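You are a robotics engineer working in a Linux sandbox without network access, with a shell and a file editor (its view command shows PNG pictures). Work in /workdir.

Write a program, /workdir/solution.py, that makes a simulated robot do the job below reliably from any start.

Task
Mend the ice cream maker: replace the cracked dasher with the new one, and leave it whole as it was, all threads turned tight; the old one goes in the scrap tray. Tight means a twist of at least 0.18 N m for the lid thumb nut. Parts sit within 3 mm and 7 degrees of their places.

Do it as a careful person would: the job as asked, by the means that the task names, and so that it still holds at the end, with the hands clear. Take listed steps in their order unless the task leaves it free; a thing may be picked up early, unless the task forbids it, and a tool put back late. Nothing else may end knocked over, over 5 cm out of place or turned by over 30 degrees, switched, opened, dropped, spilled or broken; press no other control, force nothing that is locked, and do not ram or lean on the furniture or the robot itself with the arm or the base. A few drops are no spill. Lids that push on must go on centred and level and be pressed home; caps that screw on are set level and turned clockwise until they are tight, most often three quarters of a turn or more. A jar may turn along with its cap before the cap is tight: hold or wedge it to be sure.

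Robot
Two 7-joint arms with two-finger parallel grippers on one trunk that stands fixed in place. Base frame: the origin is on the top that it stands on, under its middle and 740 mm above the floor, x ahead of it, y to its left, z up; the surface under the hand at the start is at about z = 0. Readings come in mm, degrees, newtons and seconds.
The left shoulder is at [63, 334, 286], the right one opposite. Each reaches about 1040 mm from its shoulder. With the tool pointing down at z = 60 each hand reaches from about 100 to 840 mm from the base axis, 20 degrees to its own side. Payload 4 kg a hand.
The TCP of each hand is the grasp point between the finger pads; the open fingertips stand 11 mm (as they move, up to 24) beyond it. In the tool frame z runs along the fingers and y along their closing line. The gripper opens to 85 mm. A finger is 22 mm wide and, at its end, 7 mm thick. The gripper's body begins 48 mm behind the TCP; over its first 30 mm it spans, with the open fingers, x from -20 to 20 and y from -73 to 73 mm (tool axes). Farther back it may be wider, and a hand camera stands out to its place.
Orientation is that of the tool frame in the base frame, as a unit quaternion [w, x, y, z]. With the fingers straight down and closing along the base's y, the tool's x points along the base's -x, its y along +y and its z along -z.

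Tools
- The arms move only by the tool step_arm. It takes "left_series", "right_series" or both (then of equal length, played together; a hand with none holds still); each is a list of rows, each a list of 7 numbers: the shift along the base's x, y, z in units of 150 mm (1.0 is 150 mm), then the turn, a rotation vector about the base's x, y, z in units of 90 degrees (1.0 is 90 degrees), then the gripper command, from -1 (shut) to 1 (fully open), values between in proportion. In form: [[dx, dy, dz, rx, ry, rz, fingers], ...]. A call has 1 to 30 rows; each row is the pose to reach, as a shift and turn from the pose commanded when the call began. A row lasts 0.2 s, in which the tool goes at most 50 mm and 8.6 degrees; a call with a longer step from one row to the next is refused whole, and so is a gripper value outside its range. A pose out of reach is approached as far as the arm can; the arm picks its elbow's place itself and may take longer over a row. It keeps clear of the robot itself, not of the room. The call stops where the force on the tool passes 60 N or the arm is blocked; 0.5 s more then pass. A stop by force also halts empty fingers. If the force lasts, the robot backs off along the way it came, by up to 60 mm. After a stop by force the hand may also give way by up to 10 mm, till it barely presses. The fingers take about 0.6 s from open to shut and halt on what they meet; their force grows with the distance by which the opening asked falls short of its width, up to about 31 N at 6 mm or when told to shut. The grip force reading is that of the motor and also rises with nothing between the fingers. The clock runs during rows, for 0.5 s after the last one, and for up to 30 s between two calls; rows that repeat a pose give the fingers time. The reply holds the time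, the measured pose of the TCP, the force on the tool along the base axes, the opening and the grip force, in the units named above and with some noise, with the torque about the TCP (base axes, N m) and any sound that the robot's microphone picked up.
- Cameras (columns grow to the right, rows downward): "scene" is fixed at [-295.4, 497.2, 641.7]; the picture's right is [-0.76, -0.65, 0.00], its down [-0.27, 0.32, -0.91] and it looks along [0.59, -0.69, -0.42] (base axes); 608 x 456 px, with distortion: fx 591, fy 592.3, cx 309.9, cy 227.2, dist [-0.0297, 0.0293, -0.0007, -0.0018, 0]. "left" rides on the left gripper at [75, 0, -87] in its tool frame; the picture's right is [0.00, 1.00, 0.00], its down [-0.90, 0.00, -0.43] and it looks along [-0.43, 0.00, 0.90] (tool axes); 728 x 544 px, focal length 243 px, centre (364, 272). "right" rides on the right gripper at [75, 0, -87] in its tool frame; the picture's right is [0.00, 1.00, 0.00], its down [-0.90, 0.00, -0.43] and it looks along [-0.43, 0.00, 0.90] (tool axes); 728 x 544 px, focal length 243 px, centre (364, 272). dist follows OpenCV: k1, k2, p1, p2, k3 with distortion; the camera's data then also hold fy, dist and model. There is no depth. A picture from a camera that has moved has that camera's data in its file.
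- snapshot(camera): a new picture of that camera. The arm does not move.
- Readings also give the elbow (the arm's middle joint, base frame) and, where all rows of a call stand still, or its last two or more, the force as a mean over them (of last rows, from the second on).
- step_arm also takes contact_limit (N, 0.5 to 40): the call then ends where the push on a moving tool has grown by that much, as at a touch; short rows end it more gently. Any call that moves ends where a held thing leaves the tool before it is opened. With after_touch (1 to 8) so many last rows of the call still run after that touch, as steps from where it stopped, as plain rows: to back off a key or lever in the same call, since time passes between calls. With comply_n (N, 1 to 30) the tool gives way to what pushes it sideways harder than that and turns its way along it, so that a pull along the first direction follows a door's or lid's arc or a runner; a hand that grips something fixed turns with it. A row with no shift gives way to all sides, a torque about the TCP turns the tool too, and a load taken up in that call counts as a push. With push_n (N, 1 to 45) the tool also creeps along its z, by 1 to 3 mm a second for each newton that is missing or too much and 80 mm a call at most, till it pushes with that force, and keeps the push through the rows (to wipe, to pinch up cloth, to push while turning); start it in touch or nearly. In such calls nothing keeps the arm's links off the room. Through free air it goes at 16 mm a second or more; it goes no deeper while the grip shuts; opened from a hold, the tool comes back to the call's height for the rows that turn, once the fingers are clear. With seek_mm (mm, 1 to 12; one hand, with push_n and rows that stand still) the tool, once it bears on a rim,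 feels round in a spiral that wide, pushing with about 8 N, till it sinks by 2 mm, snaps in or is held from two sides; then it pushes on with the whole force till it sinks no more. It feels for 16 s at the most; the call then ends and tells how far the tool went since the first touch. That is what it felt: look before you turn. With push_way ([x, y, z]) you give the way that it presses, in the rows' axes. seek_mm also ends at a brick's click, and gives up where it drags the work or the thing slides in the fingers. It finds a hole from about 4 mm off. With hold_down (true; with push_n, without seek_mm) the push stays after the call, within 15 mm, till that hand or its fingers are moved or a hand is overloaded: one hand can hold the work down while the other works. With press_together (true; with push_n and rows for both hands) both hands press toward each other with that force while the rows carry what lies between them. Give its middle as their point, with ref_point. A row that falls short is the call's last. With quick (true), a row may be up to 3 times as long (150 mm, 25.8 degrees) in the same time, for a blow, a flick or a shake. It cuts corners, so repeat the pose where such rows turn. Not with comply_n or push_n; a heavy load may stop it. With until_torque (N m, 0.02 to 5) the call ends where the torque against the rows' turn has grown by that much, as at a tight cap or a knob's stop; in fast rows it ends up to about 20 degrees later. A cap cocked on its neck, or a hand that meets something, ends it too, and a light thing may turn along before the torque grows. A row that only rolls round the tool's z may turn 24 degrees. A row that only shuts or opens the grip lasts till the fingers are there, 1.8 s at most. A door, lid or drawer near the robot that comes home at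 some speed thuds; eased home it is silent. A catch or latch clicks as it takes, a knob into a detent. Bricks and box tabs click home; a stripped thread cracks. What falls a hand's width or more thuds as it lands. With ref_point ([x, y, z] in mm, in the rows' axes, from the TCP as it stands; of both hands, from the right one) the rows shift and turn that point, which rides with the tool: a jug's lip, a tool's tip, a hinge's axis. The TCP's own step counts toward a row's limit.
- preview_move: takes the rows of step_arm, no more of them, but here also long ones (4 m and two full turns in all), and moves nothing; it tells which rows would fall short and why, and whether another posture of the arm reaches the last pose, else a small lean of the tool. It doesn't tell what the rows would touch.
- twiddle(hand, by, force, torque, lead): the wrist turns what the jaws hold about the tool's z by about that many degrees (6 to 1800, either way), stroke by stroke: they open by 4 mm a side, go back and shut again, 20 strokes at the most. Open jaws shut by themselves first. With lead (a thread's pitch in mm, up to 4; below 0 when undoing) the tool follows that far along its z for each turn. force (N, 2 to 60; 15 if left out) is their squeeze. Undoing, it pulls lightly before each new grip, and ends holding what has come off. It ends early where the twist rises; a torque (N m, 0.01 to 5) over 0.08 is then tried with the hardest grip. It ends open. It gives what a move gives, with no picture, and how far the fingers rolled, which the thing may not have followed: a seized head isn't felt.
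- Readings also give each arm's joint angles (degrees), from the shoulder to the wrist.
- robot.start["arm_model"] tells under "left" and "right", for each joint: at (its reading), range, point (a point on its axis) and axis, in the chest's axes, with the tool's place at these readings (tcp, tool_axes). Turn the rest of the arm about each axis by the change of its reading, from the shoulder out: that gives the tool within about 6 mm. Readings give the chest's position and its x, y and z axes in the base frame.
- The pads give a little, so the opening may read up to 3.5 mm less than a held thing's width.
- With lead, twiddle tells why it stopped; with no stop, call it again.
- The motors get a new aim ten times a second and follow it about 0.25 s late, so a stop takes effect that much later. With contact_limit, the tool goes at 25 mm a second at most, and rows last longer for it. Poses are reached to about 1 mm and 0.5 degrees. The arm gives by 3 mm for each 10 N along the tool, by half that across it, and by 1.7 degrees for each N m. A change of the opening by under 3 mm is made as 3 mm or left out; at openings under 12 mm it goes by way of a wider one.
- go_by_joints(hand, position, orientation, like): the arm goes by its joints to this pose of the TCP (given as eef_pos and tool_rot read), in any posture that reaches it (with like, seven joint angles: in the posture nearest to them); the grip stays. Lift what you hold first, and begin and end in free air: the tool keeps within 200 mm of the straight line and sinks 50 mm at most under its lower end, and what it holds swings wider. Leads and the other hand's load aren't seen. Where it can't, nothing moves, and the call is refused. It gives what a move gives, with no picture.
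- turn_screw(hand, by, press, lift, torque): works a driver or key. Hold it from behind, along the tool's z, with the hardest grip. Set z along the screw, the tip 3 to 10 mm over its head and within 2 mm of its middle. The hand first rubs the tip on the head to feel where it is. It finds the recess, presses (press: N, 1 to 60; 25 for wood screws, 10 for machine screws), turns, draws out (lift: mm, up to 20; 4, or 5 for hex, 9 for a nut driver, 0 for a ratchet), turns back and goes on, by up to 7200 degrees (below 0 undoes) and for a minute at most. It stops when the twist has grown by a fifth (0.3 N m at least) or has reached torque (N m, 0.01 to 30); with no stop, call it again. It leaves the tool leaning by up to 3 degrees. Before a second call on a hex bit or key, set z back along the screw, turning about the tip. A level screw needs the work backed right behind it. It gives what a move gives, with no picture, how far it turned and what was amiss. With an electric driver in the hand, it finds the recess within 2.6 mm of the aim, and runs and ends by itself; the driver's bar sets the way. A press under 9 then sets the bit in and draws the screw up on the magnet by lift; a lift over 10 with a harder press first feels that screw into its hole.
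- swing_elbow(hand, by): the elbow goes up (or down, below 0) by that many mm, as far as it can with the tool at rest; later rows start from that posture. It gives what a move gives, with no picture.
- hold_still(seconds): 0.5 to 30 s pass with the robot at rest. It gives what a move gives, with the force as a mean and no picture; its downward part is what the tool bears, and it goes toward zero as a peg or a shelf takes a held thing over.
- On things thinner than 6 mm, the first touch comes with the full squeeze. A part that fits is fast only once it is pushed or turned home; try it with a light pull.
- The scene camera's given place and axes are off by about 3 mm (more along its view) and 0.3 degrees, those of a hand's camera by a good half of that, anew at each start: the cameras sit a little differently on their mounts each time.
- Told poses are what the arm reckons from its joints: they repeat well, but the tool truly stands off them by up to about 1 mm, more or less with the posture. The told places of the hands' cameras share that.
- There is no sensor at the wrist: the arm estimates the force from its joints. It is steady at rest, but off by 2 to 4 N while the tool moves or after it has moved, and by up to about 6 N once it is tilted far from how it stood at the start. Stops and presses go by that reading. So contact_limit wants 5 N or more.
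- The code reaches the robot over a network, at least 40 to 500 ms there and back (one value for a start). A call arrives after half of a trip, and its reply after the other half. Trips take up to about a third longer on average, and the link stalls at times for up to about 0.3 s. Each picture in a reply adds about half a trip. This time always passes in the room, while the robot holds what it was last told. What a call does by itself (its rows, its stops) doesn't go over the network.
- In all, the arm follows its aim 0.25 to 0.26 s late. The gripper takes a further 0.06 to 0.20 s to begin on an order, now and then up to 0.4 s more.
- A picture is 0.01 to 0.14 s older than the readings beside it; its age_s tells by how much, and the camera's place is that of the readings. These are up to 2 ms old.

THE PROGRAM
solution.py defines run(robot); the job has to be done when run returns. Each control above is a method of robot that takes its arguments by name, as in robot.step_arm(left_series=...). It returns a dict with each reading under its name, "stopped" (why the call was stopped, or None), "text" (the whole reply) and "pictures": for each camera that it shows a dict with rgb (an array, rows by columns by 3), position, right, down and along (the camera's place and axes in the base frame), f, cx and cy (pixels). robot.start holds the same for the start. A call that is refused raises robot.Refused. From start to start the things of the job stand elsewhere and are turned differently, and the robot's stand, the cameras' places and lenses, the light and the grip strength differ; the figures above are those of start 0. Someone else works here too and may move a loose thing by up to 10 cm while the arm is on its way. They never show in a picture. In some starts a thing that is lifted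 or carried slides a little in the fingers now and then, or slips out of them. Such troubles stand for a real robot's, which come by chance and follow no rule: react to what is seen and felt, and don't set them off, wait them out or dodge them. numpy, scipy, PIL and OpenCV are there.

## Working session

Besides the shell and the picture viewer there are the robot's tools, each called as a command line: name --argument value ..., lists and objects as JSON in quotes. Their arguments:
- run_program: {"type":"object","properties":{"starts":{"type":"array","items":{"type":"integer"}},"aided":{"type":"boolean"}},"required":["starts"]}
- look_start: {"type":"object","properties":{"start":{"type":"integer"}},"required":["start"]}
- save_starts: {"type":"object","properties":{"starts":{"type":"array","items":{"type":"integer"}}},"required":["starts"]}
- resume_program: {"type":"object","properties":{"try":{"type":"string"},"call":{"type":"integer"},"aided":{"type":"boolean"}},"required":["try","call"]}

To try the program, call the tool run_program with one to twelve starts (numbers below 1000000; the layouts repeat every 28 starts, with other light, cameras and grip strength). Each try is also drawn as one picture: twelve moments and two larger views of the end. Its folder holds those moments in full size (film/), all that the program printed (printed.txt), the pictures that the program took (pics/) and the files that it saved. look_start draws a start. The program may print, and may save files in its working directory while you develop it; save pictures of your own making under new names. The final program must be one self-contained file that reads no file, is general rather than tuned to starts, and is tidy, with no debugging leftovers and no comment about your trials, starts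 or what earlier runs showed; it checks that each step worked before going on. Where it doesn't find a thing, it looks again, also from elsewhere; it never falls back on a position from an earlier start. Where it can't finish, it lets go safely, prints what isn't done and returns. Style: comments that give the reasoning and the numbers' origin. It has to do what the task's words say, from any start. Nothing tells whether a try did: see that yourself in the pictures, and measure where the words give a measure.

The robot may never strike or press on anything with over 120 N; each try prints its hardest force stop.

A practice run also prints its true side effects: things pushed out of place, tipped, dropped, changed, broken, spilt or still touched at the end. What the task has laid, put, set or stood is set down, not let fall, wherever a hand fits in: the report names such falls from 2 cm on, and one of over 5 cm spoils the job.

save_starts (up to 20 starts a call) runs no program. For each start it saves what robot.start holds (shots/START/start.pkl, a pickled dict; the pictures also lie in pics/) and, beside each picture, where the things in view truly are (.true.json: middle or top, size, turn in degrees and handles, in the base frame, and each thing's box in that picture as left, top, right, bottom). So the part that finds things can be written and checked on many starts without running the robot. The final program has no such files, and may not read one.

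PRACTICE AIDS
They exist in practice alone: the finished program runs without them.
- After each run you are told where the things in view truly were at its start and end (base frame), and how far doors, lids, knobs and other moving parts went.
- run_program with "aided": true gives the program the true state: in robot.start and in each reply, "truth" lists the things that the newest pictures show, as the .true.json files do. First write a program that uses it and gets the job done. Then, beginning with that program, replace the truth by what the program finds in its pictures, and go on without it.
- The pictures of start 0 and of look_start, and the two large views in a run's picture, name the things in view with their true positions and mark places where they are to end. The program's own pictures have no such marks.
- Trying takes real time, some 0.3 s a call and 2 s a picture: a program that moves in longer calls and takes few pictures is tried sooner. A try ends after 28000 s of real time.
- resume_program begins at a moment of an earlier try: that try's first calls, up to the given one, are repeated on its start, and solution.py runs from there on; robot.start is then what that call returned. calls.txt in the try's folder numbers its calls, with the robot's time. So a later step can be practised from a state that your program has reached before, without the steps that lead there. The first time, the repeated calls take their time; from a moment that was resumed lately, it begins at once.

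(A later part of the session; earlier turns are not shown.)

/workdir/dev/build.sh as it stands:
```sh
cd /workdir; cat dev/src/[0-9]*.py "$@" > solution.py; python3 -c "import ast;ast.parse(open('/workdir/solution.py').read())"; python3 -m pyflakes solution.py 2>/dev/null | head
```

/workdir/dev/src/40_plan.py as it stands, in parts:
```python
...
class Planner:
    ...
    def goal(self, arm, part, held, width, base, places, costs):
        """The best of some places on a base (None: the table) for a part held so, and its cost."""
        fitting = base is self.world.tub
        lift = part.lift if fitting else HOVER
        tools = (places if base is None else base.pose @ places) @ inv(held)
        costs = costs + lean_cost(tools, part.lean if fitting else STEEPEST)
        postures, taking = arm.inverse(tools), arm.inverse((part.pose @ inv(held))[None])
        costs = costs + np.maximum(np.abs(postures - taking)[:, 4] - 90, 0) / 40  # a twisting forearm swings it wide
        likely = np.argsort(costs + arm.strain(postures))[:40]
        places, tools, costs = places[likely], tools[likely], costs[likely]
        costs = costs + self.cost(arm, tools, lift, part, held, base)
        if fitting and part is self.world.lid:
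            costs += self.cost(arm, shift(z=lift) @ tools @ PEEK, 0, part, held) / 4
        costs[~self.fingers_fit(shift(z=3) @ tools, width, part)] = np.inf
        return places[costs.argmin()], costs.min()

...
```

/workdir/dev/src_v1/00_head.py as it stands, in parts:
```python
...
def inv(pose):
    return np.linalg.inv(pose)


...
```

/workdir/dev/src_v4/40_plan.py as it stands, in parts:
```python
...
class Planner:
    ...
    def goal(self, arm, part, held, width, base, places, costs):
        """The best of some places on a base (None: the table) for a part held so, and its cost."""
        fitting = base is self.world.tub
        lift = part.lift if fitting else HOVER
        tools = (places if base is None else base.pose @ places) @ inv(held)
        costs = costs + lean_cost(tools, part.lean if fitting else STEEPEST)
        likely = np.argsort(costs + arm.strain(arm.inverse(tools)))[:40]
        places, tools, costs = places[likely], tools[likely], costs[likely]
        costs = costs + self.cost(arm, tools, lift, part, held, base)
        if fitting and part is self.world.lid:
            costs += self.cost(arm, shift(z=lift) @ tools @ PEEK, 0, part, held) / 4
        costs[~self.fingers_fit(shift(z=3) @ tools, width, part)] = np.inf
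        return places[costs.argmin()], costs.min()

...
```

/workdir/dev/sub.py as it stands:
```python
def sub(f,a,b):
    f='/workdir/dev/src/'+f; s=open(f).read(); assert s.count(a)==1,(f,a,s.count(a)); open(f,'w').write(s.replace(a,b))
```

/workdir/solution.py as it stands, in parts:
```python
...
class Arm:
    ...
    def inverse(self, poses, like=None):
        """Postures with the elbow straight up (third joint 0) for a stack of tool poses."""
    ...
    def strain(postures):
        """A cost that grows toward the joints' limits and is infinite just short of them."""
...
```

```bash
cd /workdir && tail -n 20 dev/src/10_things.py; head -n 20 dev/src/20_arm.py; cat dev/src/50_job.py
```

```text
        return [thing for thing in self.things if thing.root.local is not None]

    def settle(self, thing, pose):
        """Note the pose at which a thing was found, and what it rests on there."""
        if thing in (self.tub, self.lid) and thing.local is not None and pose[:3, 0] @ thing.pose[:3, 0] < 0:
            pose = pose @ turn(z=180)  # these look the same either way round
        thing.rest(None, pose)
        if thing in self.parts:
            thing.fell_from = None
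            off = inv(self.tub.pose @ thing.seat) @ pose
            in_tray = apply(inv(self.tray.pose) @ pose, thing.corners)
            if norm(off[:2, 3]) < 12 and -6 < off[2, 3] < thing.entry + 5 and tilt_between(off, np.eye(4)) < 25:
                thing.rest(self.tub, pose)
            elif thing is self.new and norm((pose - self.holder.pose)[:3, 3]) < 12 and pose[2, 2] > 0.9:
                thing.rest(self.holder, pose)
            elif thing is self.old and (np.abs(in_tray) < self.tray.high + 2).all():
                thing.rest(self.tray, pose)
            thing.threaded = thing.threaded and thing.on is self.tub
            if thing.threaded:
                thing.local = thing.seat

# ----------------------------------------------------------------------------------------- arms

UPPER_ARM, FOREARM, HAND = 421.0, 314.0, 309.5  # from arm_model: shoulder, elbow, wrist, TCP
OPEN = 85.0
SPARE = 24.0  # the fingers pass a part opened so much wider than it is
TOUCH = 6.0  # N; the force estimate is off by up to 4 N in motion


class Arm:
    """One arm: its readings, its kinematics and its moves."""

    def __init__(self, robot, side):
        self.robot, self.side, self.sign = robot, side, 1 if side == 'left' else -1
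        model, chest = robot.start['arm_model'][side], np.array(robot.start['chest position'])
        self.model_joints, self.model_axes = np.array(model['at']), np.array(model['axis'])
        self.model_points = np.array(model['point']) + chest
        self.model_tool = shift(*np.array(model['tcp']) + chest)
        self.model_tool[:3, :3] = np.transpose(model['tool_axes'])
        stretched = self.forward(np.zeros((1, 7)))[1][0]


# ------------------------------------------------------------------------------------------ job

PITCH = 1.0  # mm a turn: the studs are M6
THREAD = 1080.0  # degrees from a nut's first bite to its seat
SHORT = 7.0  # degrees; a stroke that strains a tight nut without dragging the machine far
TIGHT = 0.25  # N m: the 0.18 asked for, and a margin
SPRING = 1.7  # degrees that the arm gives for each N m
SEARCH = np.array(list(product((200, 450, 700), range(-625, 626, 250))))  # one look shows well over 250 mm square


class Job:
    def __init__(self, robot):
        self.robot, self.world = robot, World()
        self.arms = [Arm(robot, 'left'), Arm(robot, 'right')]
        self.planner, self.eyes = Planner(self.world, self.arms), Eyes(robot, self.world)
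        self.first_views = [self.eyes.look(arm, robot.start) for arm in self.arms]
        self.first_pose = None  # the machine's

    # ---- looking

    def survey(self):
        """Look over the table with both hands from high up, and find the large things."""
        views = list(self.first_views)
        for arm in self.arms:  # up and back from the leaflet's top, whose place is not known yet
            if arm.pose[2, 3] < 360:
                arm.step((*(arm.shoulder[:2] - arm.pose[:2, 3]) / 6, 370 - arm.pose[2, 3]))
        for arm in sorted(self.arms, key=lambda arm: arm.sign * arm.pose[1, 3]):
            self.planner.travel(arm, shift(340, arm.sign * 200, 390) @ turn(z=180) @ DOWN)
            views.append(self.eyes.look(arm))
        self.world.table = table_outline(views)
        views = [view for view in views if view.glare < 0.15] or views
        for thing in self.world.bases * 2:  # in the second round, each is seen among all the others
            pose = self.eyes.find(thing, views)
            if pose is not None:
                self.world.settle(thing, pose)
        self.search_lost()
        self.first_pose = self.world.tub.pose

    def look_at(self, point, height, views):
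        """Add to some views one of a point from a new side, if a hand can get it."""
        arm, tool = self.planner.outlook(point, height, views) or (None, None)
        if arm:
            self.planner.go(arm, tool)
            if arm.load is None and arm.opening < OPEN:
                arm.jaws(OPEN)
            views.append(self.eyes.look(arm))

    def search(self, thing):
        """Look for a thing from one place after another: round where it was last, then all over the table."""
        near = [getattr(thing, 'fell_from', None), None if thing.local is None else thing.centre(thing.pose)]
        points, views = [point for point in near if point is not None for _ in range(3)], []
        for point in *points, *SEARCH[insets(SEARCH, self.world.table).min(1) > -100]:
            self.look_at(point, 330, views)
            pose = self.eyes.find(thing, views[-3:]) if len(views) > 1 else None
            if pose is not None and thing in self.world.parts:  # how it lies shows only from close by
                close = []
                for _ in range(3):
                    self.look_at(thing.centre(pose), apply(pose, thing.corners)[:, 2].max() + 90, close)
                pose = self.eyes.find(thing, close)
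            if pose is not None:
                return pose
        raise Trouble(f'the {thing.name} is not to be seen')

    def search_lost(self):
        for thing in self.world.things:
            if thing.lost:
                self.world.settle(thing, self.search(thing))

    def confirm(self, view, thing):
        """Take a thing's exact place from a picture; if it is not where it was, the plan is void."""
        before = thing.pose
        if not self.eyes.follow(thing, view):
            thing.lost = True
            raise Trouble(f'the {thing.name} is not where it was')
        if apart(before, thing.pose, 15, 10):
            raise Trouble(f'the {thing.name} has moved')

    def inspect(self, arm, part):
        """See that a part is in its place, and what it stands on, too."""
        view, local = self.eyes.look(arm), part.local
        for thing in dict.fromkeys((part.root, part)):
            self.confirm(view, thing)
        if part.on is self.world.tub and part not in self.world.dashers and not apart(local, part.local, 2, 5):
            part.local = local  # the whole machine's outline places it better than its own does

    # ---- taking

    def approach(self, part, arm, grip, width):
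        """Look at a part from just above it and bring the open fingers round it."""
        self.planner.go(arm, shift(z=min(HOVER, part.lift)) @ part.pose @ grip)
        if arm.opening < OPEN:
            arm.jaws(OPEN)
        self.inspect(arm, part)
        tool = part.pose @ grip
        part.width, arm.opening = width, width + SPARE
        arm.move(shift(z=45) @ tool)
        if arm.feel(tool[2, 3]) > 3:
            part.lost = True
            self.planner.blocked.append(tool)
            raise Trouble(f'the fingers met something on their way to the {part.name}')
        if part.threaded and self.planner.doubt < 1.5:  # after repeated trouble the job itself comes first
            self.drag_back(arm, part)

    def drag_back(self, arm, nut):
        """Should the machine have swung round in the work, bring it back by the nut between the fingers."""
        tub, grip = self.world.tub, inv(nut.pose) @ arm.aim
        way, rotation = difference(tub.pose, self.first_pose)
        if norm(rotation) > 15 and norm(way) < 30:  # further off, it stands where someone else has put it
            arm.grip(nut)
            arm.move(self.first_pose @ inv(tub.pose) @ arm.aim, mm=4, degrees=3)
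            arm.jaws(nut.width + 12)
            tub.rest(None, self.first_pose)
            self.confirm(self.eyes.look(arm), tub)
            arm.move(nut.pose @ grip)

    def pick(self, part, arm, grip, width):
        if part.on is arm:
            return
        self.approach(part, arm, grip, width)
        if part.threaded:
            self.unscrew(arm, part)
        else:
            arm.grip(part)
        height, (entry, lift) = arm.pose[2, 3], (part.entry, part.lift) if part.on is self.world.tub else (15, HOVER)
        part.origin = part.on, part.local
        part.on, part.local, arm.load = arm, inv(grip), part
        if arm.feel(height + entry) > 3:
            arm.feel(height)
            (part.on, part.local), arm.load = part.origin, None
            raise Trouble(f'the {part.name} does not come free')
        arm.step((0, 0, height + lift - arm.pose[2, 3]))

    def take(self, part, *goal):
        """Get a part into a hand that can bring it to a goal, if need be by way of the table."""
        for _ in range(5):
            plan = self.planner.carry(part, *goal)
            if plan:
                return self.pick(part, *plan)
            self.lay_aside(part, goal)
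        raise Trouble(f'neither hand can bring the {part.name} to its place')

    # ---- putting

    def bring(self, part, base, places, costs):
        """Carry a held part to over the best of the places and look at both; gives that place as seen now."""
        arm, world = part.on, self.world
        for _ in range(3):
            held = part.local
            place, cost = self.planner.goal(arm, part, held, part.width, base, places, costs)
            if np.isinf(cost):
                break
            pose = place if base is None else base.pose @ place
            hover = shift(z=part.lift if base is world.tub else HOVER) @ pose @ inv(held)
            closing = base is world.tub and part is world.lid
            self.planner.go(arm, hover @ PEEK if closing else hover)
            view = self.eyes.look(arm)
            self.eyes.follow(part, view)
            if base is not None:
                self.confirm(view, base)
            if closing:
                self.confirm(view, world.new)
                if not self.stands(world.new):
                    raise Trouble('the new dasher no longer stands straight')
            if not apart(held, part.local, 12, 6):
                return place if base is None else base.pose @ place
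        raise Trouble(f'the {part.name} cannot be brought to its place as it is held')

    def release(self, arm, part, base, pose):
        arm.load = None
        part.rest(base, pose)
        arm.jaws(part.width + SPARE)
        arm.step((0, 0, HOVER), mm=20)

    def set_down(self, part, base, places, costs):
        """Put a held part on the table or in the tray, letting go only once it rests there."""
        arm, pose = part.on, self.bring(part, base, places, costs)
        tool = pose @ inv(part.local)
        arm.move(shift(z=40) @ tool)
        # A dasher that lies tips in the fingers under 3 N, too little to feel: it is taken by height.
        beyond = 2 if part in self.world.dashers else 8
        if arm.feel(tool[2, 3] + 8) > 3 or abs(arm.feel(tool[2, 3], 2, beyond)) > 7:
            self.planner.blocked.append(tool)
            raise Trouble(f'the {part.name} did not come to rest at the height expected')
        if part in self.world.dashers:  # let go, its shaft sinks level
            pose[:3, :3] = turn(*np.degrees(np.cross((0, 0, pose[2, 2]), pose[:3, 2])))[:3, :3] @ pose[:3, :3]
        self.release(arm, part, base, pose)
        self.inspect(arm, part)

    def lay_aside(self, part, *goals):
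        """Put a part on a free place of the table, in the handiest stance that a hand can give it.

        If that is not upright, the place is one from which it can go on to a goal or to a handier stance.
        """
        for stance in part.stances:
            places, costs = self.planner.spots(part, stance)
            goal = None, places, costs + (self.planner.onward(part, places, goals) if stance[2, 2] < 1 else 0)
            plan, goals = self.planner.carry(part, *goal), (*goals, goal)
            if plan:
                self.pick(part, *plan)
                return self.set_down(part, *goal)
        self.shove(part)

    def shove(self, part):
        """Push a part that lies too close to something to be gripped into the open, and find it there."""
        plan = part.on is None and self.planner.shove(part)
        if not plan:
            raise Trouble(f'neither hand can lay the {part.name} aside')
        arm, tool, lift, way = plan
        self.planner.go(arm, shift(z=lift) @ tool)
        arm.jaws(0)
        part.lost = True
        if arm.feel(tool[2, 3], 3) < 3:
            arm.step(way, mm=5, contact_limit=10)
            part.local = shift(*(arm.pose - tool)[:2, 3]) @ part.local
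            arm.step(-way / 10)
        arm.step((0, 0, lift))
        self.search_lost()

    def insert(self, part, yaws, costs=0.0, proud=0.0):
        """Lower a part onto the machine, at one of the yaws, until it is no more than `proud` short of its seat."""
        goal = self.world.tub, part.seat @ turn(z=np.array(yaws)), costs + np.zeros(len(yaws))
        self.take(part, *goal)
        arm, pose = part.on, self.bring(part, *goal)
        height, held = part.entry, part.local
        arm.move(shift(z=part.lift) @ pose @ inv(held))
        for nudge in part.nudges:
            tool = pose @ nudge @ inv(part.local)
            arm.move(shift(z=height + 5) @ tool)
            height = proud + arm.feel(tool[2, 3] + proud, 2 if height < 30 else 3, beyond=5)
            if abs(height - proud) < 3:
                return arm, pose
            arm.step((0, 0, 4))
            self.eyes.follow(part, self.eyes.look(arm))  # it may have slid in the fingers
            if height < proud or apart(held, part.local, 3 if proud else 15, 7):
                break
        raise Trouble(f'the {part.name} stops {height:.0f} mm off its seat')

    def fit(self, part, yaws, costs=0.0):
        arm, pose = self.insert(part, yaws, costs)
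        arm.step((0, 0, -5), mm=1.5, contact_limit=10)  # press it home
        self.release(arm, part, self.world.tub, pose)
        self.inspect(arm, part)

    def stands(self, dasher):
        """Whether a dasher stands in the can as it should; left to lean, it would tip by 9 degrees."""
        return dasher.on is self.world.tub and tilt_between(dasher.local, dasher.seat) < 2.5 and not all(
            apart(dasher.local, dasher.seat @ turn(z=yaw), 4, 5) for yaw in (0, 180))

    # ---- threads

    def leeway(self, arm, nut):
        """How far the hand over a nut may turn from where it is: clockwise (below 0) and anticlockwise."""
        low, high, cost = self.planner.sweep(arm, nut)
        if not np.isfinite(cost):
            raise Trouble(f'there is no room to turn the {nut.name}')
        middle = ((low + high) / 2 - yaw_of(arm.pose) + 180) % 360 - 180
        half = max((high - low) / 2 - 30 * self.planner.doubt, 50)  # after trouble, keep off the ends
        return middle - half, middle + half

    def wind(self, arm, nut, angle):
        """Turn a nut by an angle (positive undoes it) in strokes as long as the room allows, or until it binds.

        The fingers are round the nut at the start, open or shut, and hold it at the end.
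        """
        low, high = self.leeway(arm, nut)
        yaw, way, left = 0.0, np.sign(angle), abs(angle)
        guard = {'until_torque': 0.4} if angle < -20 else {'hold': 2}
        while left > 0:
            room = high - yaw if way > 0 else yaw - low
            wanted = min(left, high - low)
            if room < (min(wanted, 60) if arm.opening == 0 else wanted):
                arm.jaws(nut.width + 12)
                back = max(wanted, 90) - room  # so short strokes follow on, past the corners where the pads slip
                arm.roll(-way * back)
                yaw, room = yaw - way * back, room + back
            if arm.opening > 0:
                arm.grip(nut)
            stroke, before = way * min(left, room), yaw_of(arm.pose)
            if arm.roll(stroke, stroke / 360 * PITCH, **guard):
                stroke, left = 10 - (before - yaw_of(arm.pose) + 10) % 360, 0
            yaw, left, nut.wound = yaw + stroke, left - abs(stroke), nut.wound - stroke

    @staticmethod
    def holds(arm):
        """Try a gripped nut with a light pull: on its thread it resists with the tub's weight."""
        arm.step(hold=2)
        slack = arm.force[2]
        arm.step((0, 0, 3), hold=3)
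        pull = slack - arm.force[2]
        arm.step((0, 0, -3))
        return pull > 4

    def unscrew(self, arm, nut):
        for _ in range(3):  # a tight nut is eased loose: a jerk can drag the machine
            self.wind(arm, nut, SHORT)
        for angle in (THREAD + 120, *[240] * 6):
            self.wind(arm, nut, angle)
            if not self.holds(arm):
                nut.threaded = False
                return
        raise Trouble(f'the {nut.name} does not come off')

    def tighten(self, arm, nut):
        """Turn a nut on until it is tight, the last of the way in short strokes.

        The twist shows in how far the arm springs on as the fingers open. One reading may be far off,
        so eight strokes have to show it: by then the pads slip on the nut, which the thread can bear.
        Should the tub turn along instead, which takes 0.45 N m, the nut is tight as well.
        """
        tub, before, firm = self.world.tub, self.world.tub.pose, 0
        for stroke in range(90):
            self.wind(arm, nut, -max(THREAD - 20 - nut.wound, SHORT))
            strained = arm.pose
            arm.jaws(nut.width + 12)
            twist = difference(arm.pose, strained)[1][2] / SPRING
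            if twist > TIGHT:
                firm += 1
                if firm == 8 or self.eyes.follow(tub, self.eyes.look(arm)) and apart(before, tub.pose, 9, 6):
                    return
            if stroke == 15 and firm < 3:  # it may never have caught the thread
                arm.grip(nut)
                nut.threaded = self.holds(arm)
                if not nut.threaded:
                    break
        raise Trouble(f'the {nut.name} does not get tight')

    # ---- the steps

    def take_off(self, part):
        for _ in range(4):
            if part.on is None and abs(part.pose[2, 3]) < 3 and part.pose[2, 2] > 0.99:
                return
            self.lay_aside(part)
        raise Trouble(f'the {part.name} does not stand on the table')

    def scrap(self, part):
        if part.on is self.world.tray:
            return
        # Lying along the tray with its foot on the floor (4 mm up), the shaft rising by 9 degrees:
        # that keeps the fingertips off the floor and leaves the dasher 1 cm to sink.
        along, skew, end, face = np.array(list(product((-10, 0, 10), range(-30, 31, 10), (0, 180), (90, -90)))).T
        lying = shift(z=9) @ turn(z=end + skew) @ turn(y=81) @ turn(z=face)
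        corners = apply(lying, part.corners)[..., :2]
        places = shift(along) @ shift(*-(corners.min(1) + corners.max(1)).T / 2) @ lying
        goal = self.world.tray, places, np.abs(along) / 10 + np.abs(skew) / 20
        self.take(part, *goal)
        self.set_down(part, *goal)

    def stand(self, dasher):
        # A hand that cannot give it the right yaw stands it at another, and it is then taken anew.
        yaws = np.arange(0, 360, 30)
        for _ in range(4):
            if self.stands(dasher):
                return
            self.fit(dasher, yaws, 6.0 * (yaws % 180 > 0))
        raise Trouble(f'the {dasher.name} does not stand straight')

    def close(self, lid):
        if not self.stands(self.world.new):
            self.take_off(lid)
            self.stand(self.world.new)
        self.fit(lid, [0])

    def screw_on(self, nut):
        tub, proud = self.world.tub, THREAD / 360 * PITCH
        if nut.threaded:
            plan = self.planner.carry(nut, tub, nut.local[None], np.zeros(1))
            if not plan:
                raise Trouble(f'neither hand can reach the {nut.name}')
            arm = plan[0]
            self.approach(nut, *plan)
        else:
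            arm, pose = self.insert(nut, range(0, 360, 20), proud=proud)
            # The stud now holds it level. However it sat in the fingers, they take it anew by its axis.
            arm.load, nut.threaded, nut.wound = None, True, 0.0
            nut.rest(tub, pose)
            arm.jaws(nut.width + 12)
            upright = shift(z=proud) @ pose @ nut.grasps[0].tools[0]
            arm.move(shift(*upright[:3, 3]) @ turn(z=yaw_of(arm.pose) + 180) @ DOWN)
        self.tighten(arm, nut)
        self.release(arm, nut, tub, nut.pose)
        if nut.wound < 360:
            self.take_off(nut)
            raise Trouble(f'the {nut.name} bound long before its seat')

    def crown(self, crank):
        self.fit(crank, [(yaw_of(self.world.new.local) + 45) % 90 - 45])  # its hole has to match the dasher's square

    def steps(self):
        world = self.world
        return [('find the things', self.survey),
                *[(f'take off the {part.name}', self.take_off, part) for part in (world.crank, *world.nuts, world.lid)],
                ('lay the cracked dasher in the scrap tray', self.scrap, world.old),
                ('put in the new dasher', self.stand, world.new),
                ('put on the lid', self.close, world.lid),
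                *[(f'screw the {nut.name} tight', self.screw_on, nut) for nut in world.nuts],
                ('put on the crank', self.crown, world.crank)]
```

```bash
cd /workdir && cat dev/src/60_run.py dev/src/30_vision.py; cat dev/fakeall.sh dev/dropall.sh
```

```text
    # ---- carrying them out

    def back_off(self):
        """Raise the hands from their work: a held dasher has to clear the tub, the fingers the crank."""
        for arm in self.arms:
            if arm.load is None and arm.opening == 0:
                arm.jaws(min(arm.gap + SPARE, OPEN))
            height = 310 if arm.load in self.world.dashers else 270
            if arm.pose[2, 3] < height - 5:
                arm.feel(min(height, arm.pose[2, 3] + 140))

    def let_go(self):
        """Lower what a hand still holds until it touches, and leave it there."""
        for arm in self.arms:
            if arm.load:
                arm.feel(arm.pose[2, 3] - apply(arm.load.pose, arm.load.corners)[:, 2].min())
                self.release(arm, arm.load, None, arm.load.pose)

    def attempt(self, name, step, *arguments):
        """Carry out a step; after trouble, look for what is lost and plan the step anew."""
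        for again in range(9):
            self.planner.doubt = 0.5 * max(again - 1, 0)
            try:
                if again:
                    self.back_off()
                    self.search_lost()
                if again % 2:
                    self.lay_down()  # a fresh grip may help
                step(*arguments)
                return True
            except (Trouble, self.robot.Refused) as trouble:
                print(f'Trying to {name}: {trouble}.')
        return False

    def lay_down(self):
        for arm in self.arms:
            if arm.load and arm.load not in self.world.dashers:
                self.lay_aside(arm.load)

    def run(self):
        steps = self.steps()
        while steps and self.attempt(*steps[0]):
            steps.pop(0)
        for ending in (self.back_off, self.lay_down, self.let_go, self.back_off):
            try:
                ending()
            except (Trouble, self.robot.Refused) as trouble:
                print(f'Clearing the hands: {trouble}.')
        if steps:
            print('Not done: ' + '; '.join(step[0] for step in steps) + '.')


def run(robot):
    Job(robot).run()


# --------------------------------------------------------------------------------------- vision

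# A hand camera's nominal pose in the tool frame. The true one is off by a millimetre or two.
CAMERA = np.array([[0, -0.9027, -0.4303, 75], [1, 0, 0, 0], [0, -0.4303, 0.9027, -87], [0, 0, 0, 1]])
# The share of an outline that must lie on edges: to confirm a large thing, to confirm a part, to find either.
# A thing that is there gives 0.55 to 0.9, stray edges give 0.4 at most.
ENOUGH, FOUND = (0.45, 0.6), 0.5
RANDOM = np.random.default_rng(0)
FLAT = np.array([1, 1, 0, 0, 0, 1])  # of three shifts and three turns, those that the table leaves free


def ramp(values, low, high):
    return np.clip((values - low) / (high - low), 0, 1)


def stands_out(colours, backdrop):
    """Whether colours show against a backdrop. White is pale too, and the leaflet pictures every part."""
    return (np.maximum(colours, PALE) != np.maximum(backdrop, PALE)) & (backdrop != PRINTED)


def fingertip(gap):
    """How far the fingertips stand beyond the TCP: they swing on arcs."""
    return 24 - 13 * (max(gap - 10, 0) / 75) ** 2


class View:
    """A picture from a hand: where it was taken, and how much each pixel looks like each colour."""

    def __init__(self, picture, arm, offset):
        self.rgb, self.focal = picture['rgb'].astype(np.float32), picture['f']
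        self.centre = np.array([picture['cx'], picture['cy']]) - 0.5
        self.camera = arm.pose @ shift(*offset) @ CAMERA
        self.free = np.zeros(self.rgb.shape[:2], np.uint8)  # 0 on the border and on the gripper
        self.free[3:430, 3:-3] = 1
        tip, half = fingertip(arm.gap), arm.gap / 2
        finger = [*product((-11.5, 11.5), (half - 0.7, half + 10), (tip + 1.5, tip - 39)), (8, half + 17, tip - 5)]
        links = [*product((-15, 15), (half, half + 27), [tip - 36]), *product((-21, 21), (4, 90), [-75])]
        for points, side in product((finger, links), (1, -1)):
            pixels = self.project(apply(arm.pose, np.array(points) * [1, side, 1]))
            cv2.fillConvexPoly(self.free, cv2.convexHull(pixels.round().astype(np.int32)), 0)
        # Hues are differences of log levels; brightness counts from that of the table's wood.
        r, g, b = np.moveaxis(np.log(cv2.GaussianBlur(self.rgb, (0, 0), 0.8) + 10), 2, 0)
        redness, yellowness = r - g, g - b
        warm = (redness + yellowness > 0.3) & (redness > 0.03) & (yellowness > 0.15) & (self.free > 0)
        wood = warm if warm.any() else self.free > 0
        light = np.minimum(g, b) - np.median(g[wood])
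        warmth = (r - b) / max(np.median((r - b)[wood]), 0.4)
        self.wood = warm & (redness > 0.1) & (warmth > 0.7 * np.percentile(warmth[wood], 90))
        self.glare = (self.rgb[self.free > 0, 0] > 252).mean()
        cool, dark = ramp(warmth, 0.5, 0.28), ramp(r - np.median(r[wood]), -0.65, -0.9)
        pale = cool * ramp(light, -0.7, -0.4)
        self.colours = np.array([cool * ramp(light, -0.2, 0.1) * ramp(redness, -0.16, -0.08), pale, pale,
                                 cool * ramp(light, 0.35, 0.15) * ramp(redness, -0.22, -0.14),
                                 np.maximum(cool * ramp(light, 0.05, -0.2), dark) * ramp(redness, -0.2, -0.12),
                                 np.maximum(cool, dark) * ramp(redness, -0.2, -0.12),
                                 ramp(redness - yellowness, 0.2, 0.4),
                                 ramp(yellowness - 2 * np.abs(redness), 0.13, 0.25),
                                 ramp(yellowness - 2 * redness, -0.07, 0.03) * (1 - cool)])

    def project(self, points):
        local = (points - self.camera[:3, 3]) @ self.camera[:3, :3]
        return local[..., :2] / np.maximum(local[..., 2:], 1) * self.focal + self.centre

    def rays(self, pixels):
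        return np.insert((pixels - self.centre) / self.focal, 2, 1, axis=-1) @ self.camera[:3, :3].T

    def index(self, points):
        """Rows and columns at which points are seen; those out of the picture fall on its border."""
        pixels = np.clip(self.project(points) + 0.5, 0, np.array(self.free.shape[::-1]) - 1).astype(int)
        return pixels[..., 1], pixels[..., 0]

    def cast(self, points, scene):
        """What lies first on the lines of sight through points: how far behind them, and its colour."""
        eye, reaches, colours = self.camera[:3, 3], [], []
        for thing, pose in scene:
            for piece in thing.pieces:
                local = inv(pose @ piece.pose)
                reaches.append(piece.hit(apply(local, eye[None])[0], (points - eye) @ local[:3, :3].T))
                colours.append(piece.colour)
        behind = (np.min(reaches, 0) - 1) * norm(points - eye, axis=1)
        return behind, np.where(np.isinf(behind), PLAIN, np.array(colours)[np.argmin(reaches, 0)])

    def steps(self, points, outward, colours, reach):
        """Search across an outline for the picture's edges, out to about `reach` pixels.

        Gives the direction across, the offset of the likeliest edge and how clear that edge is.
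        """
        pixels = self.project(points)
        along = self.project(points + np.cross(points - self.camera[:3, 3], outward) / 1000) - pixels
        across = along[:, ::-1] * [1, -1] / norm(along, axis=1)[:, None]
        offsets = np.arange(-reach - 4, reach + 4.1, 0.5)
        lines = (pixels[:, None] + offsets[:, None] * across[:, None]).astype(np.float32)
        levels = cv2.remap(self.rgb, lines, None, cv2.INTER_LINEAR, borderMode=cv2.BORDER_REPLICATE)
        slope = norm(gaussian_filter1d(levels, 1.5, axis=1, order=1), axis=2)
        own = np.zeros_like(slope)
        for colour in np.unique(colours):
            own[colours == colour] = cv2.remap(self.colours[colour], lines[colours == colour], None, cv2.INTER_LINEAR)
        before, here, after = slope[:, 3:-5], slope[:, 4:-4], slope[:, 5:-3]
        clear = (here > before) * (here >= after) * here / (here + 3) * own[:, :-8] * (1 - 0.7 * own[:, 8:])
        best = np.arange(len(points)), (clear * np.exp(-(offsets[4:-4] / reach) ** 2)).argmax(1)
        peak = (before - after)[best] / np.minimum((before - 2 * here + after)[best], -1e-6) / 4
        return across, offsets[4:-4][best[1]] + np.clip(peak, -0.5, 0.5), clear[best]


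class Shape:
    """The edges of a thing and of the parts that it carries, in its own frame."""

    def __init__(self, members, scene):
        self.members, self.scene, rows = members, scene, []
        self.cans = [pose[:2, 3] for thing, pose in scene if thing.pieces is TUB]
        for thing, place in members:
            for piece in thing.pieces:
                pose, edges = place @ piece.pose, piece.edges()
                colours = np.where((piece.colour == BLACK) & (edges[:, 8] > 0), GLOSSY, piece.colour)
                rows.append(np.c_[apply(pose, edges[:, :3]), edges[:, 3:6] @ pose[:3, :3].T,
                                  edges[:, 6:9] @ pose[:3, :3].T, edges[:, 9:], colours])
        rows = np.vstack(rows)
        beside = rows[:, :3] + rows[:, 3:6] + rows[:, 6:9]
        buried = np.any([thing.distance(beside, place) < 0 for thing, place in members], axis=0) & (rows[:, 9] == 0)
        self.rows = RANDOM.permutation(rows[~buried & (rows[:, 11] != PLAIN)])

    def outline(self, view, poses, count=None):
        """Edge points and outward directions at each pose, and which of them are on the silhouette."""
        points, first, second, radius = np.split(self.rows[:count, :10], [3, 6, 9], axis=1)
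        eyes = np.einsum('...ji,...j->...i', poses[..., :3, :3], view.camera[:3, 3] - poses[..., :3, 3])
        a, b = (((points * normal).sum(1) - eyes @ normal.T)[..., None] for normal in (first, second))
        outward = (first * b - second * a) * np.where(radius > 0, 1, np.sign(b - a)) / (np.hypot(a, b) + 1e-9)
        points, shown = apply(poses, points + radius * outward), ((radius > 0) | (a * b < 0))[..., 0]
        for can in self.cans:  # deep in the can, everything is as dark as the steel
            shown &= (points[..., 2] > 100) | (norm(points[..., :2] - can, axis=-1) > 52)
        return points, outward @ np.swapaxes(poses[..., :3, :3], -1, -2), shown

    def match(self, views, poses, blur, count):
        """For each pose, how much more of the own colour lies `blur` mm inside the outline than outside."""
        depth, colours = np.minimum(self.rows[:count, 10:11], blur), self.rows[:count, 11].astype(int)
        scores = np.zeros(len(poses))
        for view, first in product(views, range(0, len(poses), 1000)):
            batch = slice(first, first + 1000)
            points, outward, shown = self.outline(view, poses[batch], count)
            inner, outer = view.index(points - depth * outward), view.index(points + blur * outward)
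            step = view.colours[(colours, *inner)] * (1 - view.colours[(colours, *outer)])
            scores[batch] += (step * shown * view.free[inner] * view.free[outer]).sum(1) / (shown.sum(1) + 3)
        return scores

    def overlap(self, poses):
        """How deep the thing would stick in others at each pose."""
        middles = [piece.pose[:3, 3] for piece in self.members[0][0].pieces]
        points = apply(poses, np.vstack([self.rows[:40, :3], middles]))
        return -np.min([thing.distance(points, pose).min(1) for thing, pose in self.scene], axis=0)

    def visible(self, view, pose):
        """The points of the outline that can show in a picture, and the number of those that cannot."""
        points, outward, shown = self.outline(view, pose)
        count = shown.sum()
        shown &= view.free[view.index(points)] > 0
        points, outward, colours = points[shown], outward[shown], self.rows[shown, 11].astype(int)
        pixel = norm(points - view.camera[:3, 3], axis=1, keepdims=True) / view.focal
        members = [(thing, pose @ place) for thing, place in self.members]
        outside, backdrop = view.cast(points + 2 * pixel * outward, self.scene + members)
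        inside, _ = view.cast(points - 3 * pixel * outward, self.scene)
        shown = (np.minimum(outside, inside) > -5) & stands_out(colours, backdrop)
        return points[shown], outward[shown], colours[shown], count - shown.sum()

    def fit(self, views, pose, frame, play, mistrust=0.0):
        """Lay the outline on the pictures' edges by moving it in a frame, about as far as `play` allows.

        Gives the pose, and the share of the outline that lies on an edge; hidden points weigh `mistrust`.
        """
        moved, relative = np.zeros(6), inv(frame) @ pose
        for reach in (5, 4, 3, 2, 2, 2):
            nearby = (moved + np.eye(6) / 100) * play
            nudges = frame @ motion(nearby[:, :3], nearby[:, 3:]) @ relative @ inv(pose)
            matrix, pull, met, seen = np.eye(6), -moved, 0, 0
            for view in views:
                points, outward, colours, hidden = self.visible(view, pose)
                seen += len(points) + mistrust * hidden
                if len(points):
                    across, offsets, clear = view.steps(points, outward, colours, reach)
                    rates = 100 * ((view.project(apply(nudges, points)) - view.project(points)) * across).sum(2)
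                    weighted = rates * clear / (1 + (2.5 * offsets / reach) ** 2)
                    matrix, pull = matrix + weighted @ rates.T, pull + weighted @ offsets
                    met += ((clear > 0.25) / (1 + (offsets / 2) ** 2)).sum()
            moved = moved + np.linalg.solve(matrix, pull)
            pose = frame @ motion(*np.split(moved * play, 2)) @ relative
        return pose, met / (seen + 5)


def mount_offset(view):
    """How far the camera sits off its nominal place, by four straight edges of each open finger."""
    edges = np.array([[(8, 42.5, 11), (-8, 42.5, 11)], [(-10.5, 42.5, 8), (-10.5, 42.5, -23)],
                      [(9.6, 8.6, -48), (9.6, 13.5, -48)], [(20, 27.7, -51.2), (20, 21.3, -58.8)]])
    points = np.vstack([np.linspace(*edge * [1, side, 1], 8) for edge in edges for side in (1, -1)])
    slope = np.hypot(*np.gradient(cv2.GaussianBlur(view.rgb[..., 0], (0, 0), 1)))
    offset = np.zeros(3)
    for spacing, count in ((0.6, 10), (0.1, 7)):
        tries = offset + spacing * np.array(list(product(range(-count, count + 1), repeat=3)))
        pixels = view.project(apply(view.camera @ inv(CAMERA), points - tries[:, None])).astype(np.float32)
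        offset = tries[cv2.remap(slope / (slope + 20), pixels, None, cv2.INTER_CUBIC).sum(1).argmax()]
    return offset


def table_outline(views):
    """The corners of the wooden top, as far as it has been seen."""
    grid = np.dstack([*np.mgrid[0:1100:10, -900:900:10], np.zeros((110, 180))])
    seen = np.zeros(grid.shape[:2], np.uint8)
    for view in views:
        flat = cv2.remap(view.wood.astype(np.uint8), view.project(grid).astype(np.float32), None, cv2.INTER_NEAREST)
        seen |= cv2.morphologyEx(flat, cv2.MORPH_OPEN, np.ones((6, 6)))
    feet = TRUNK.points[TRUNK.points[:, 2] < 10]
    points = np.vstack([grid[seen > 0], feet])[:, :2]
    return points[ConvexHull(points).vertices]


class Eyes:
    """Takes the pictures and keeps the things' poses in step with them."""

    def __init__(self, robot, world):
        self.robot, self.world, self.offsets = robot, world, {'left': [], 'right': []}

    def look(self, arm, reply=None):
        picture, offsets = (reply or self.robot.snapshot(camera=arm.side))['pictures'][arm.side], self.offsets[arm.side]
        if arm.gap > OPEN - 0.7 or not offsets:
            offsets.append(mount_offset(View(picture, arm, np.zeros(3))))
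        view = View(picture, arm, np.median(offsets, axis=0))
        arm.glare = max(arm.glare, view.glare)
        return view

    def shape(self, thing):
        """The shape of a thing with the parts that show on it, among the things that may hide it."""
        world = self.world
        known = [other for other in world.things if not other.lost and other is not thing]
        carried = [part for part in known if part.on is thing and (thing is world.holder or part not in world.dashers)]
        scene = [(other, other.pose) for other in known + [TRUNK] if other not in carried and not other.root.lost]
        return Shape([(thing, np.eye(4))] + [(part, part.local) for part in carried], scene)

    def follow(self, thing, view):
        """Correct a thing's pose by one picture; False if it is not about where it was."""
        if isinstance(thing.on, Arm):  # it can slide and tip between the pads
            frame, play = thing.on.pose @ shift(z=PINCH), np.array([1.5, 0.1, 1.5, 0.3, 3, 1.5])
        elif thing.on in (self.world.tub, self.world.holder):  # a dasher tips and turns on its foot
            frame, play = thing.pose, np.array([0.4, 0.4, 0.3, 3, 3, 5])
        else:
            frame, play = shift(*thing.pose[:3, 3]), np.array([4, 4, 0.2, 0, 0, 3])
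        # Mostly nothing has moved: a wider search counts only where it fits clearly better.
        shape = self.shape(thing)
        pose, share = shape.fit([view], thing.pose, frame, play / 4)
        for spread in (1, 3):
            steps = RANDOM.normal(0, spread, (3000, 6)) * play
            poses = frame @ motion(steps[:, :3], steps[:, 3:]) @ inv(frame) @ thing.pose
            wider = shape.fit([view], poses[shape.match([view], poses, 3, 200).argmax()], frame, play)
            if wider[1] > share + 0.06 and shape.overlap(wider[0][None])[0] < 6:
                pose, share = wider
        if share < ENOUGH[isinstance(thing, Part)]:
            return False
        thing.rest(thing.on, pose)
        return True

    def guesses(self, thing, shape, views, askew):
        """Random poses that each lay a point of the thing's edges on the rim of a patch of its colour."""
        colour, sights, count = thing.pieces[0].colour, [], 30000
        for view in views:
            patches = (view.colours[colour] > 0.5).astype(np.uint8)
            rays = view.rays(np.argwhere((patches - cv2.erode(patches, None)) & view.free)[:, ::-1])
            eyes = np.tile(view.camera[:3, 3], (len(rays), 1))
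            unexplained = stands_out(colour, view.cast(eyes + rays, shape.scene)[1])
            sights.append(np.c_[eyes, rays][unexplained & (rays[:, 2] < -0.1)])
        if not sum(map(len, sights)):
            return np.zeros((0, 4, 4))
        eyes, rays = np.split(RANDOM.choice(np.vstack(sights), count), 2, axis=1)
        poses = turn(z=RANDOM.uniform(0, 360, count)) @ RANDOM.choice(thing.stances, count)
        if askew:  # caught on something, at most on top of the tub
            poses = shift(z=150 * RANDOM.random(count) ** 2) @ turn(*RANDOM.normal(0, 15, (2, count))) @ poses
        points = apply(poses, RANDOM.choice(shape.rows[shape.rows[:, 11] == colour, None, :3], count))[:, 0]
        poses = shift(*(eyes + rays * (points - eyes)[:, 2:] / rays[:, 2:] - points).T) @ poses
        return poses[insets(thing.centre(poses), self.world.table).min(1) > -50][:12000]

    @staticmethod
    def climb(thing, shape, views, poses, play):
        """Better the poses by random steps that grow smaller, going on with ever fewer of them.

        Now and then a step goes far along one of the thing's own axes, as a straight edge fits anywhere along itself.
        """
        scale = play * np.repeat([1, 115 / norm(thing.high - thing.low)], 3)  # a turn moves the rim as far as a shift
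        poses = poses[np.argsort(-shape.match(views, poses, 7, 60))[:800]]
        poses = poses[shape.overlap(poses) < 8]
        for keep, mm in ((160, 7), (80, 15), (60, 5), (40, 4), (24, 3), (16, 2), (12, 1.5), (10, 1)):
            if not len(poses):
                break
            poses = poses[:keep, None]
            steps = RANDOM.standard_cauchy((len(poses), 6 + 600 // keep, 6)) * scale * mm / 2
            steps[:, 0] = 0
            pivots = shift(*np.moveaxis(thing.centre(poses), -1, 0)) @ turn(z=yaw_of(poses))
            poses = pivots @ motion(steps[..., :3], steps[..., 3:]) @ inv(pivots) @ poses
            blur, count = min(1.5 + mm / 1.5, 6), int(80 + 300 / mm)
            scores = shape.match(views, poses.reshape(-1, 4, 4), blur, count).reshape(len(poses), -1)
            poses = poses[np.arange(len(poses)), scores.argmax(1)][np.argsort(-scores.max(1))]
            marks = apply(poses, thing.corners[[0, -1]]).reshape(len(poses), 1, -1)
            poses = poses[~np.tril(norm(marks - marks[:, 0], axis=2) < 6, -1).any(1)]  # of alike ones, the best
        return poses

    def find(self, thing, views):
        """The pose at which the pictures show a thing, or None.

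        It may be where it was or lie flat in one of its stances; a part may also have dropped onto
        the machine or lie askew. The freer a guess is, the better it has to fit.
        """
        shape, is_part = self.shape(thing), isinstance(thing, Part)
        kinds = [(self.guesses(thing, shape, views, False), FLAT, 0.02)]
        if is_part:
            steps = RANDOM.normal(0, (3, 3, 8, 5, 5, 180), (3000, 6))
            offsets = motion(steps[:, :3], steps[:, 3:] * (1, 1, 0)) @ turn(z=steps[:, 5])
            seats = self.world.tub.pose @ thing.seat @ offsets
            kinds += [(seats, np.ones(6) / 2, 0.04), (self.guesses(thing, shape, views, True), np.ones(6), 0.07)]
        guesses = [] if thing.local is None else [(thing.pose, 0.3 * FLAT, 0.0)]
        for poses, play, handicap in kinds:  # most things look much the same half a turn round, so that is tried too
            poses = self.climb(thing, shape, views, poses, play)
            guesses += [(pose, 5 * play, handicap) for pose in (*poses[:5], *poses[:2] @ turn(z=180))]
        best, most = None, FOUND
        for guess, play, handicap in guesses:
            # Without mistrust, any stray edge would pass for a thing that is all but hidden.
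            pose, share = shape.fit(views, guess, shift(*thing.centre(guess)), play, mistrust=0.1)
            if share - handicap > most and shape.overlap(pose[None])[0] < 6:
                best, most = pose, share - handicap
        return best
export OMP_NUM_THREADS=1; cd /workdir; (python3 dev/fake.py $1 $(seq 0 13) > /tmp/a.txt 2>&1 &  sleep 1; python3 dev/fake.py $1 $(seq 14 27) > /tmp/b.txt 2>&1; wait); cat /tmp/a.txt /tmp/b.txt | grep -v '^Not done' | cut -c1-220
export OMP_NUM_THREADS=1; cd /workdir/dev; (python3 fakedrop.py $1 $(seq 0 2 27) > /tmp/a.txt 2>&1 & sleep 1; python3 fakedrop.py $1 $(seq 1 2 27) > /tmp/b.txt 2>&1; wait); cat /tmp/a.txt /tmp/b.txt | grep -v '^ *\[\]$' | cut -c1-200
```

```bash
cd /workdir/dev && python3 - <<'P'
from sub import sub
sub('40_plan.py', """        postures, taking = arm.inverse(tools), arm.inverse((part.pose @ inv(held))[None])
        costs = costs + np.maximum(np.abs(postures - taking)[:, 4] - 90, 0) / 40  # a twisting forearm swings it wide
        likely = np.argsort(costs + arm.strain(postures))[:40]
""", """        likely = np.argsort(costs + arm.strain(arm.inverse(tools)))[:40]
""")
P
cd /workdir; bash dev/build.sh; awk 'length>120' solution.py; time bash dev/fakeall.sh | tail -40
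```

```text
0 sim 506 cpu 8 R0 R0 R0 R0 R40 R10 R0 R0 R0 R0 320 [] 260/106 188/146 377/147 401/92 403/121 350/70 553/121 145/27 393/95 181/106 inset 130
1 sim 519 cpu 9 L0 L0 L0 R0 L40 R0 R0 L0 L0 L0 320 [] 268/56 300/98 220/104 393/42 634/129 205/38 456/48 229/44 140/50 189/42 inset 175
2 sim 520 cpu 10 R0 L0 R0 L0 R50 R10 L0 L0 R0 R0 320 [] 277/46 336/137 231/132 745/92 456/173 330/76 493/55 280/68 267/35 193/38 inset 160
3 sim 518 cpu 10 R0 R0 L0 R0 R50 R10 R0 R0 L0 R0 320 [] 273/61 257/171 282/169 571/80 1083/205 411/68 556/78 255/32 197/21 195/46 inset 71
4 sim 515 cpu 10 L0 L0 L0 R0 R50 R0 R0 L10 L0 L0 320 [] 284/43 470/163 217/178 442/78 719/145 156/28 631/111 383/49 126/26 206/32 inset 165
5 sim 505 cpu 10 R0 R0 R0 R0 R50 R0 R0 R0 R0 R0 320 [] 319/41 328/132 293/133 712/101 405/150 317/55 517/71 340/60 292/48 239/33 inset 187
6 sim 540 cpu 9 R0 L0 R0 R0 R50 R10 R0 L0 R0 R0 210 [] 269/52 433/172 275/135 512/85 437/146 213/53 475/95 424/68 272/36 186/35 inset 157
7 sim 505 cpu 8 L0 L0 L0 L0 R40 L0 L0 L0 L0 L0 320 [] 277/40 397/175 238/121 517/64 445/127 201/30 565/70 440/61 215/22 199/28 inset 79
8 sim 516 cpu 9 R0 R0 L0 R0 L40 R0 R0 R0 L0 R0 320 [] 299/72 266/85 285/132 613/71 716/187 411/92 493/48 265/68 204/24 221/57 inset 142
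9 sim 519 cpu 10 R0 R0 L0 L0 L40 R10 L0 R0 L0 R0 320 [] 304/38 212/191 351/106 582/61 527/106 400/67 660/77 133/24 366/66 196/25 inset 56
10 sim 498 cpu 9 R0 R0 R0 R10 L40 R0 R10 R0 R0 R0 320 [] 296/32 236/137 356/128 367/58 395/85 405/77 234/37 238/32 329/32 192/26 inset 28
11 sim 506 cpu 9 R0 R0 R0 R0 R40 R10 R0 R0 R0 R0 320 [] 261/77 195/131 399/156 381/51 1177/206 301/51 440/62 230/31 399/66 206/78 inset 45
12 sim 539 cpu 9 R0 L0 R0 R0 L60 R0 R0 L10 R0 R0 210 [] 274/38 478/150 299/163 528/74 415/131 346/151 524/82 383/122 299/44 315/46 inset 28
13 sim 515 cpu 9 R0 L0 R0 R0 R50 R10 R0 L0 R0 R0 320 [] 268/39 325/144 363/151 463/71 478/122 231/62 488/91 292/27 331/52 214/38 inset 151
14 sim 509 cpu 9 R0 R0 R0 R0 R40 R0 R0 R0 R0 R0 320 [] 270/39 296/195 367/140 610/112 436/125 356/83 399/106 201/31 347/43 186/25 inset 160
15 sim 543 cpu 9 R0 L0 L0 R0 R60 R0 R0 L0 L0 R0 180 [] 297/43 361/109 191/133 371/52 576/59 370/63 472/74 395/87 133/38 185/22 inset 183
16 sim 510 cpu 9 R0 R0 R0 R0 L40 R10 R0 R0 R0 R0 320 [] 302/93 346/159 363/183 431/52 661/198 205/44 510/67 382/52 275/48 219/79 inset 145
17 sim 504 cpu 9 R0 R0 R0 R0 R60 R0 R0 R0 R0 R0 320 [] 277/65 427/157 268/157 425/74 603/122 339/78 360/93 448/59 250/34 194/50 inset 192
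18 sim 536 cpu 10 R0 L0 R0 R0 R50 R0 R0 L0 R0 R0 220 [] 288/42 292/188 193/165 809/119 456/149 310/121 694/81 244/62 228/33 205/26 inset 153
19 sim 505 cpu 8 R0 R0 R0 R0 R40 R0 R0 R0 R0 R0 320 [] 254/132 191/107 210/161 456/54 564/186 394/67 521/65 228/36 152/17 212/125 inset 161
20 sim 504 cpu 8 L0 L0 L0 L0 L50 L0 L0 L0 L0 L0 320 [] 298/28 211/151 327/149 438/79 449/77 302/56 274/75 132/15 264/54 197/17 inset 229
21 sim 501 cpu 8 L0 L0 L0 L0 L50 L0 L0 L0 L0 L0 320 [] 270/35 265/135 390/161 392/51 410/118 299/124 385/44 165/19 287/57 192/24 inset 199
22 sim 577 cpu 11 R0 L0 R0 R0 R40 R10 R0 L0 R0 R0 160 [] 296/39 226/149 301/144 1047/130 661/192 380/105 683/98 178/70 300/40 245/32 inset 87
23 sim 516 cpu 9 R0 L0 L0 L0 R50 R0 L0 L0 L0 R0 320 [] 269/35 244/110 227/101 679/96 431/134 351/69 555/93 161/20 162/52 195/25 inset 140
24 sim 542 cpu 10 R0 L0 L0 L0 R50 R0 L0 L10 L0 R0 170 [] 298/56 335/107 217/104 773/95 446/156 352/90 509/60 240/50 151/44 217/44 inset 168
25 sim 540 cpu 12 R0 R0 L0 L0 R50 R10 L0 R0 L0 R0 320 [] 475/95 576/208 808/236 652/77 373/172 312/72 506/69 383/69 578/94 397/81 inset 91
26 sim 515 cpu 9 R0 R0 R0 R0 R40 R20 R0 R0 R0 R0 320 [] 271/38 302/147 294/148 521/87 758/186 365/91 342/80 298/45 252/33 187/23 inset 77
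27 sim 498 cpu 8 R0 R0 R0 R0 R40 R0 R0 R0 R0 R0 320 [] 290/106 258/146 185/109 425/46 446/104 338/66 550/69 173/18 157/21 175/106 inset 5
real	2m22.076s
user	4m35.957s
sys	0m0.870s
```

```bash
cd /workdir; bash dev/build.sh dev/log.py; ls runs | tail -3
```

```text
047_start93
047_start94
047_start95
```

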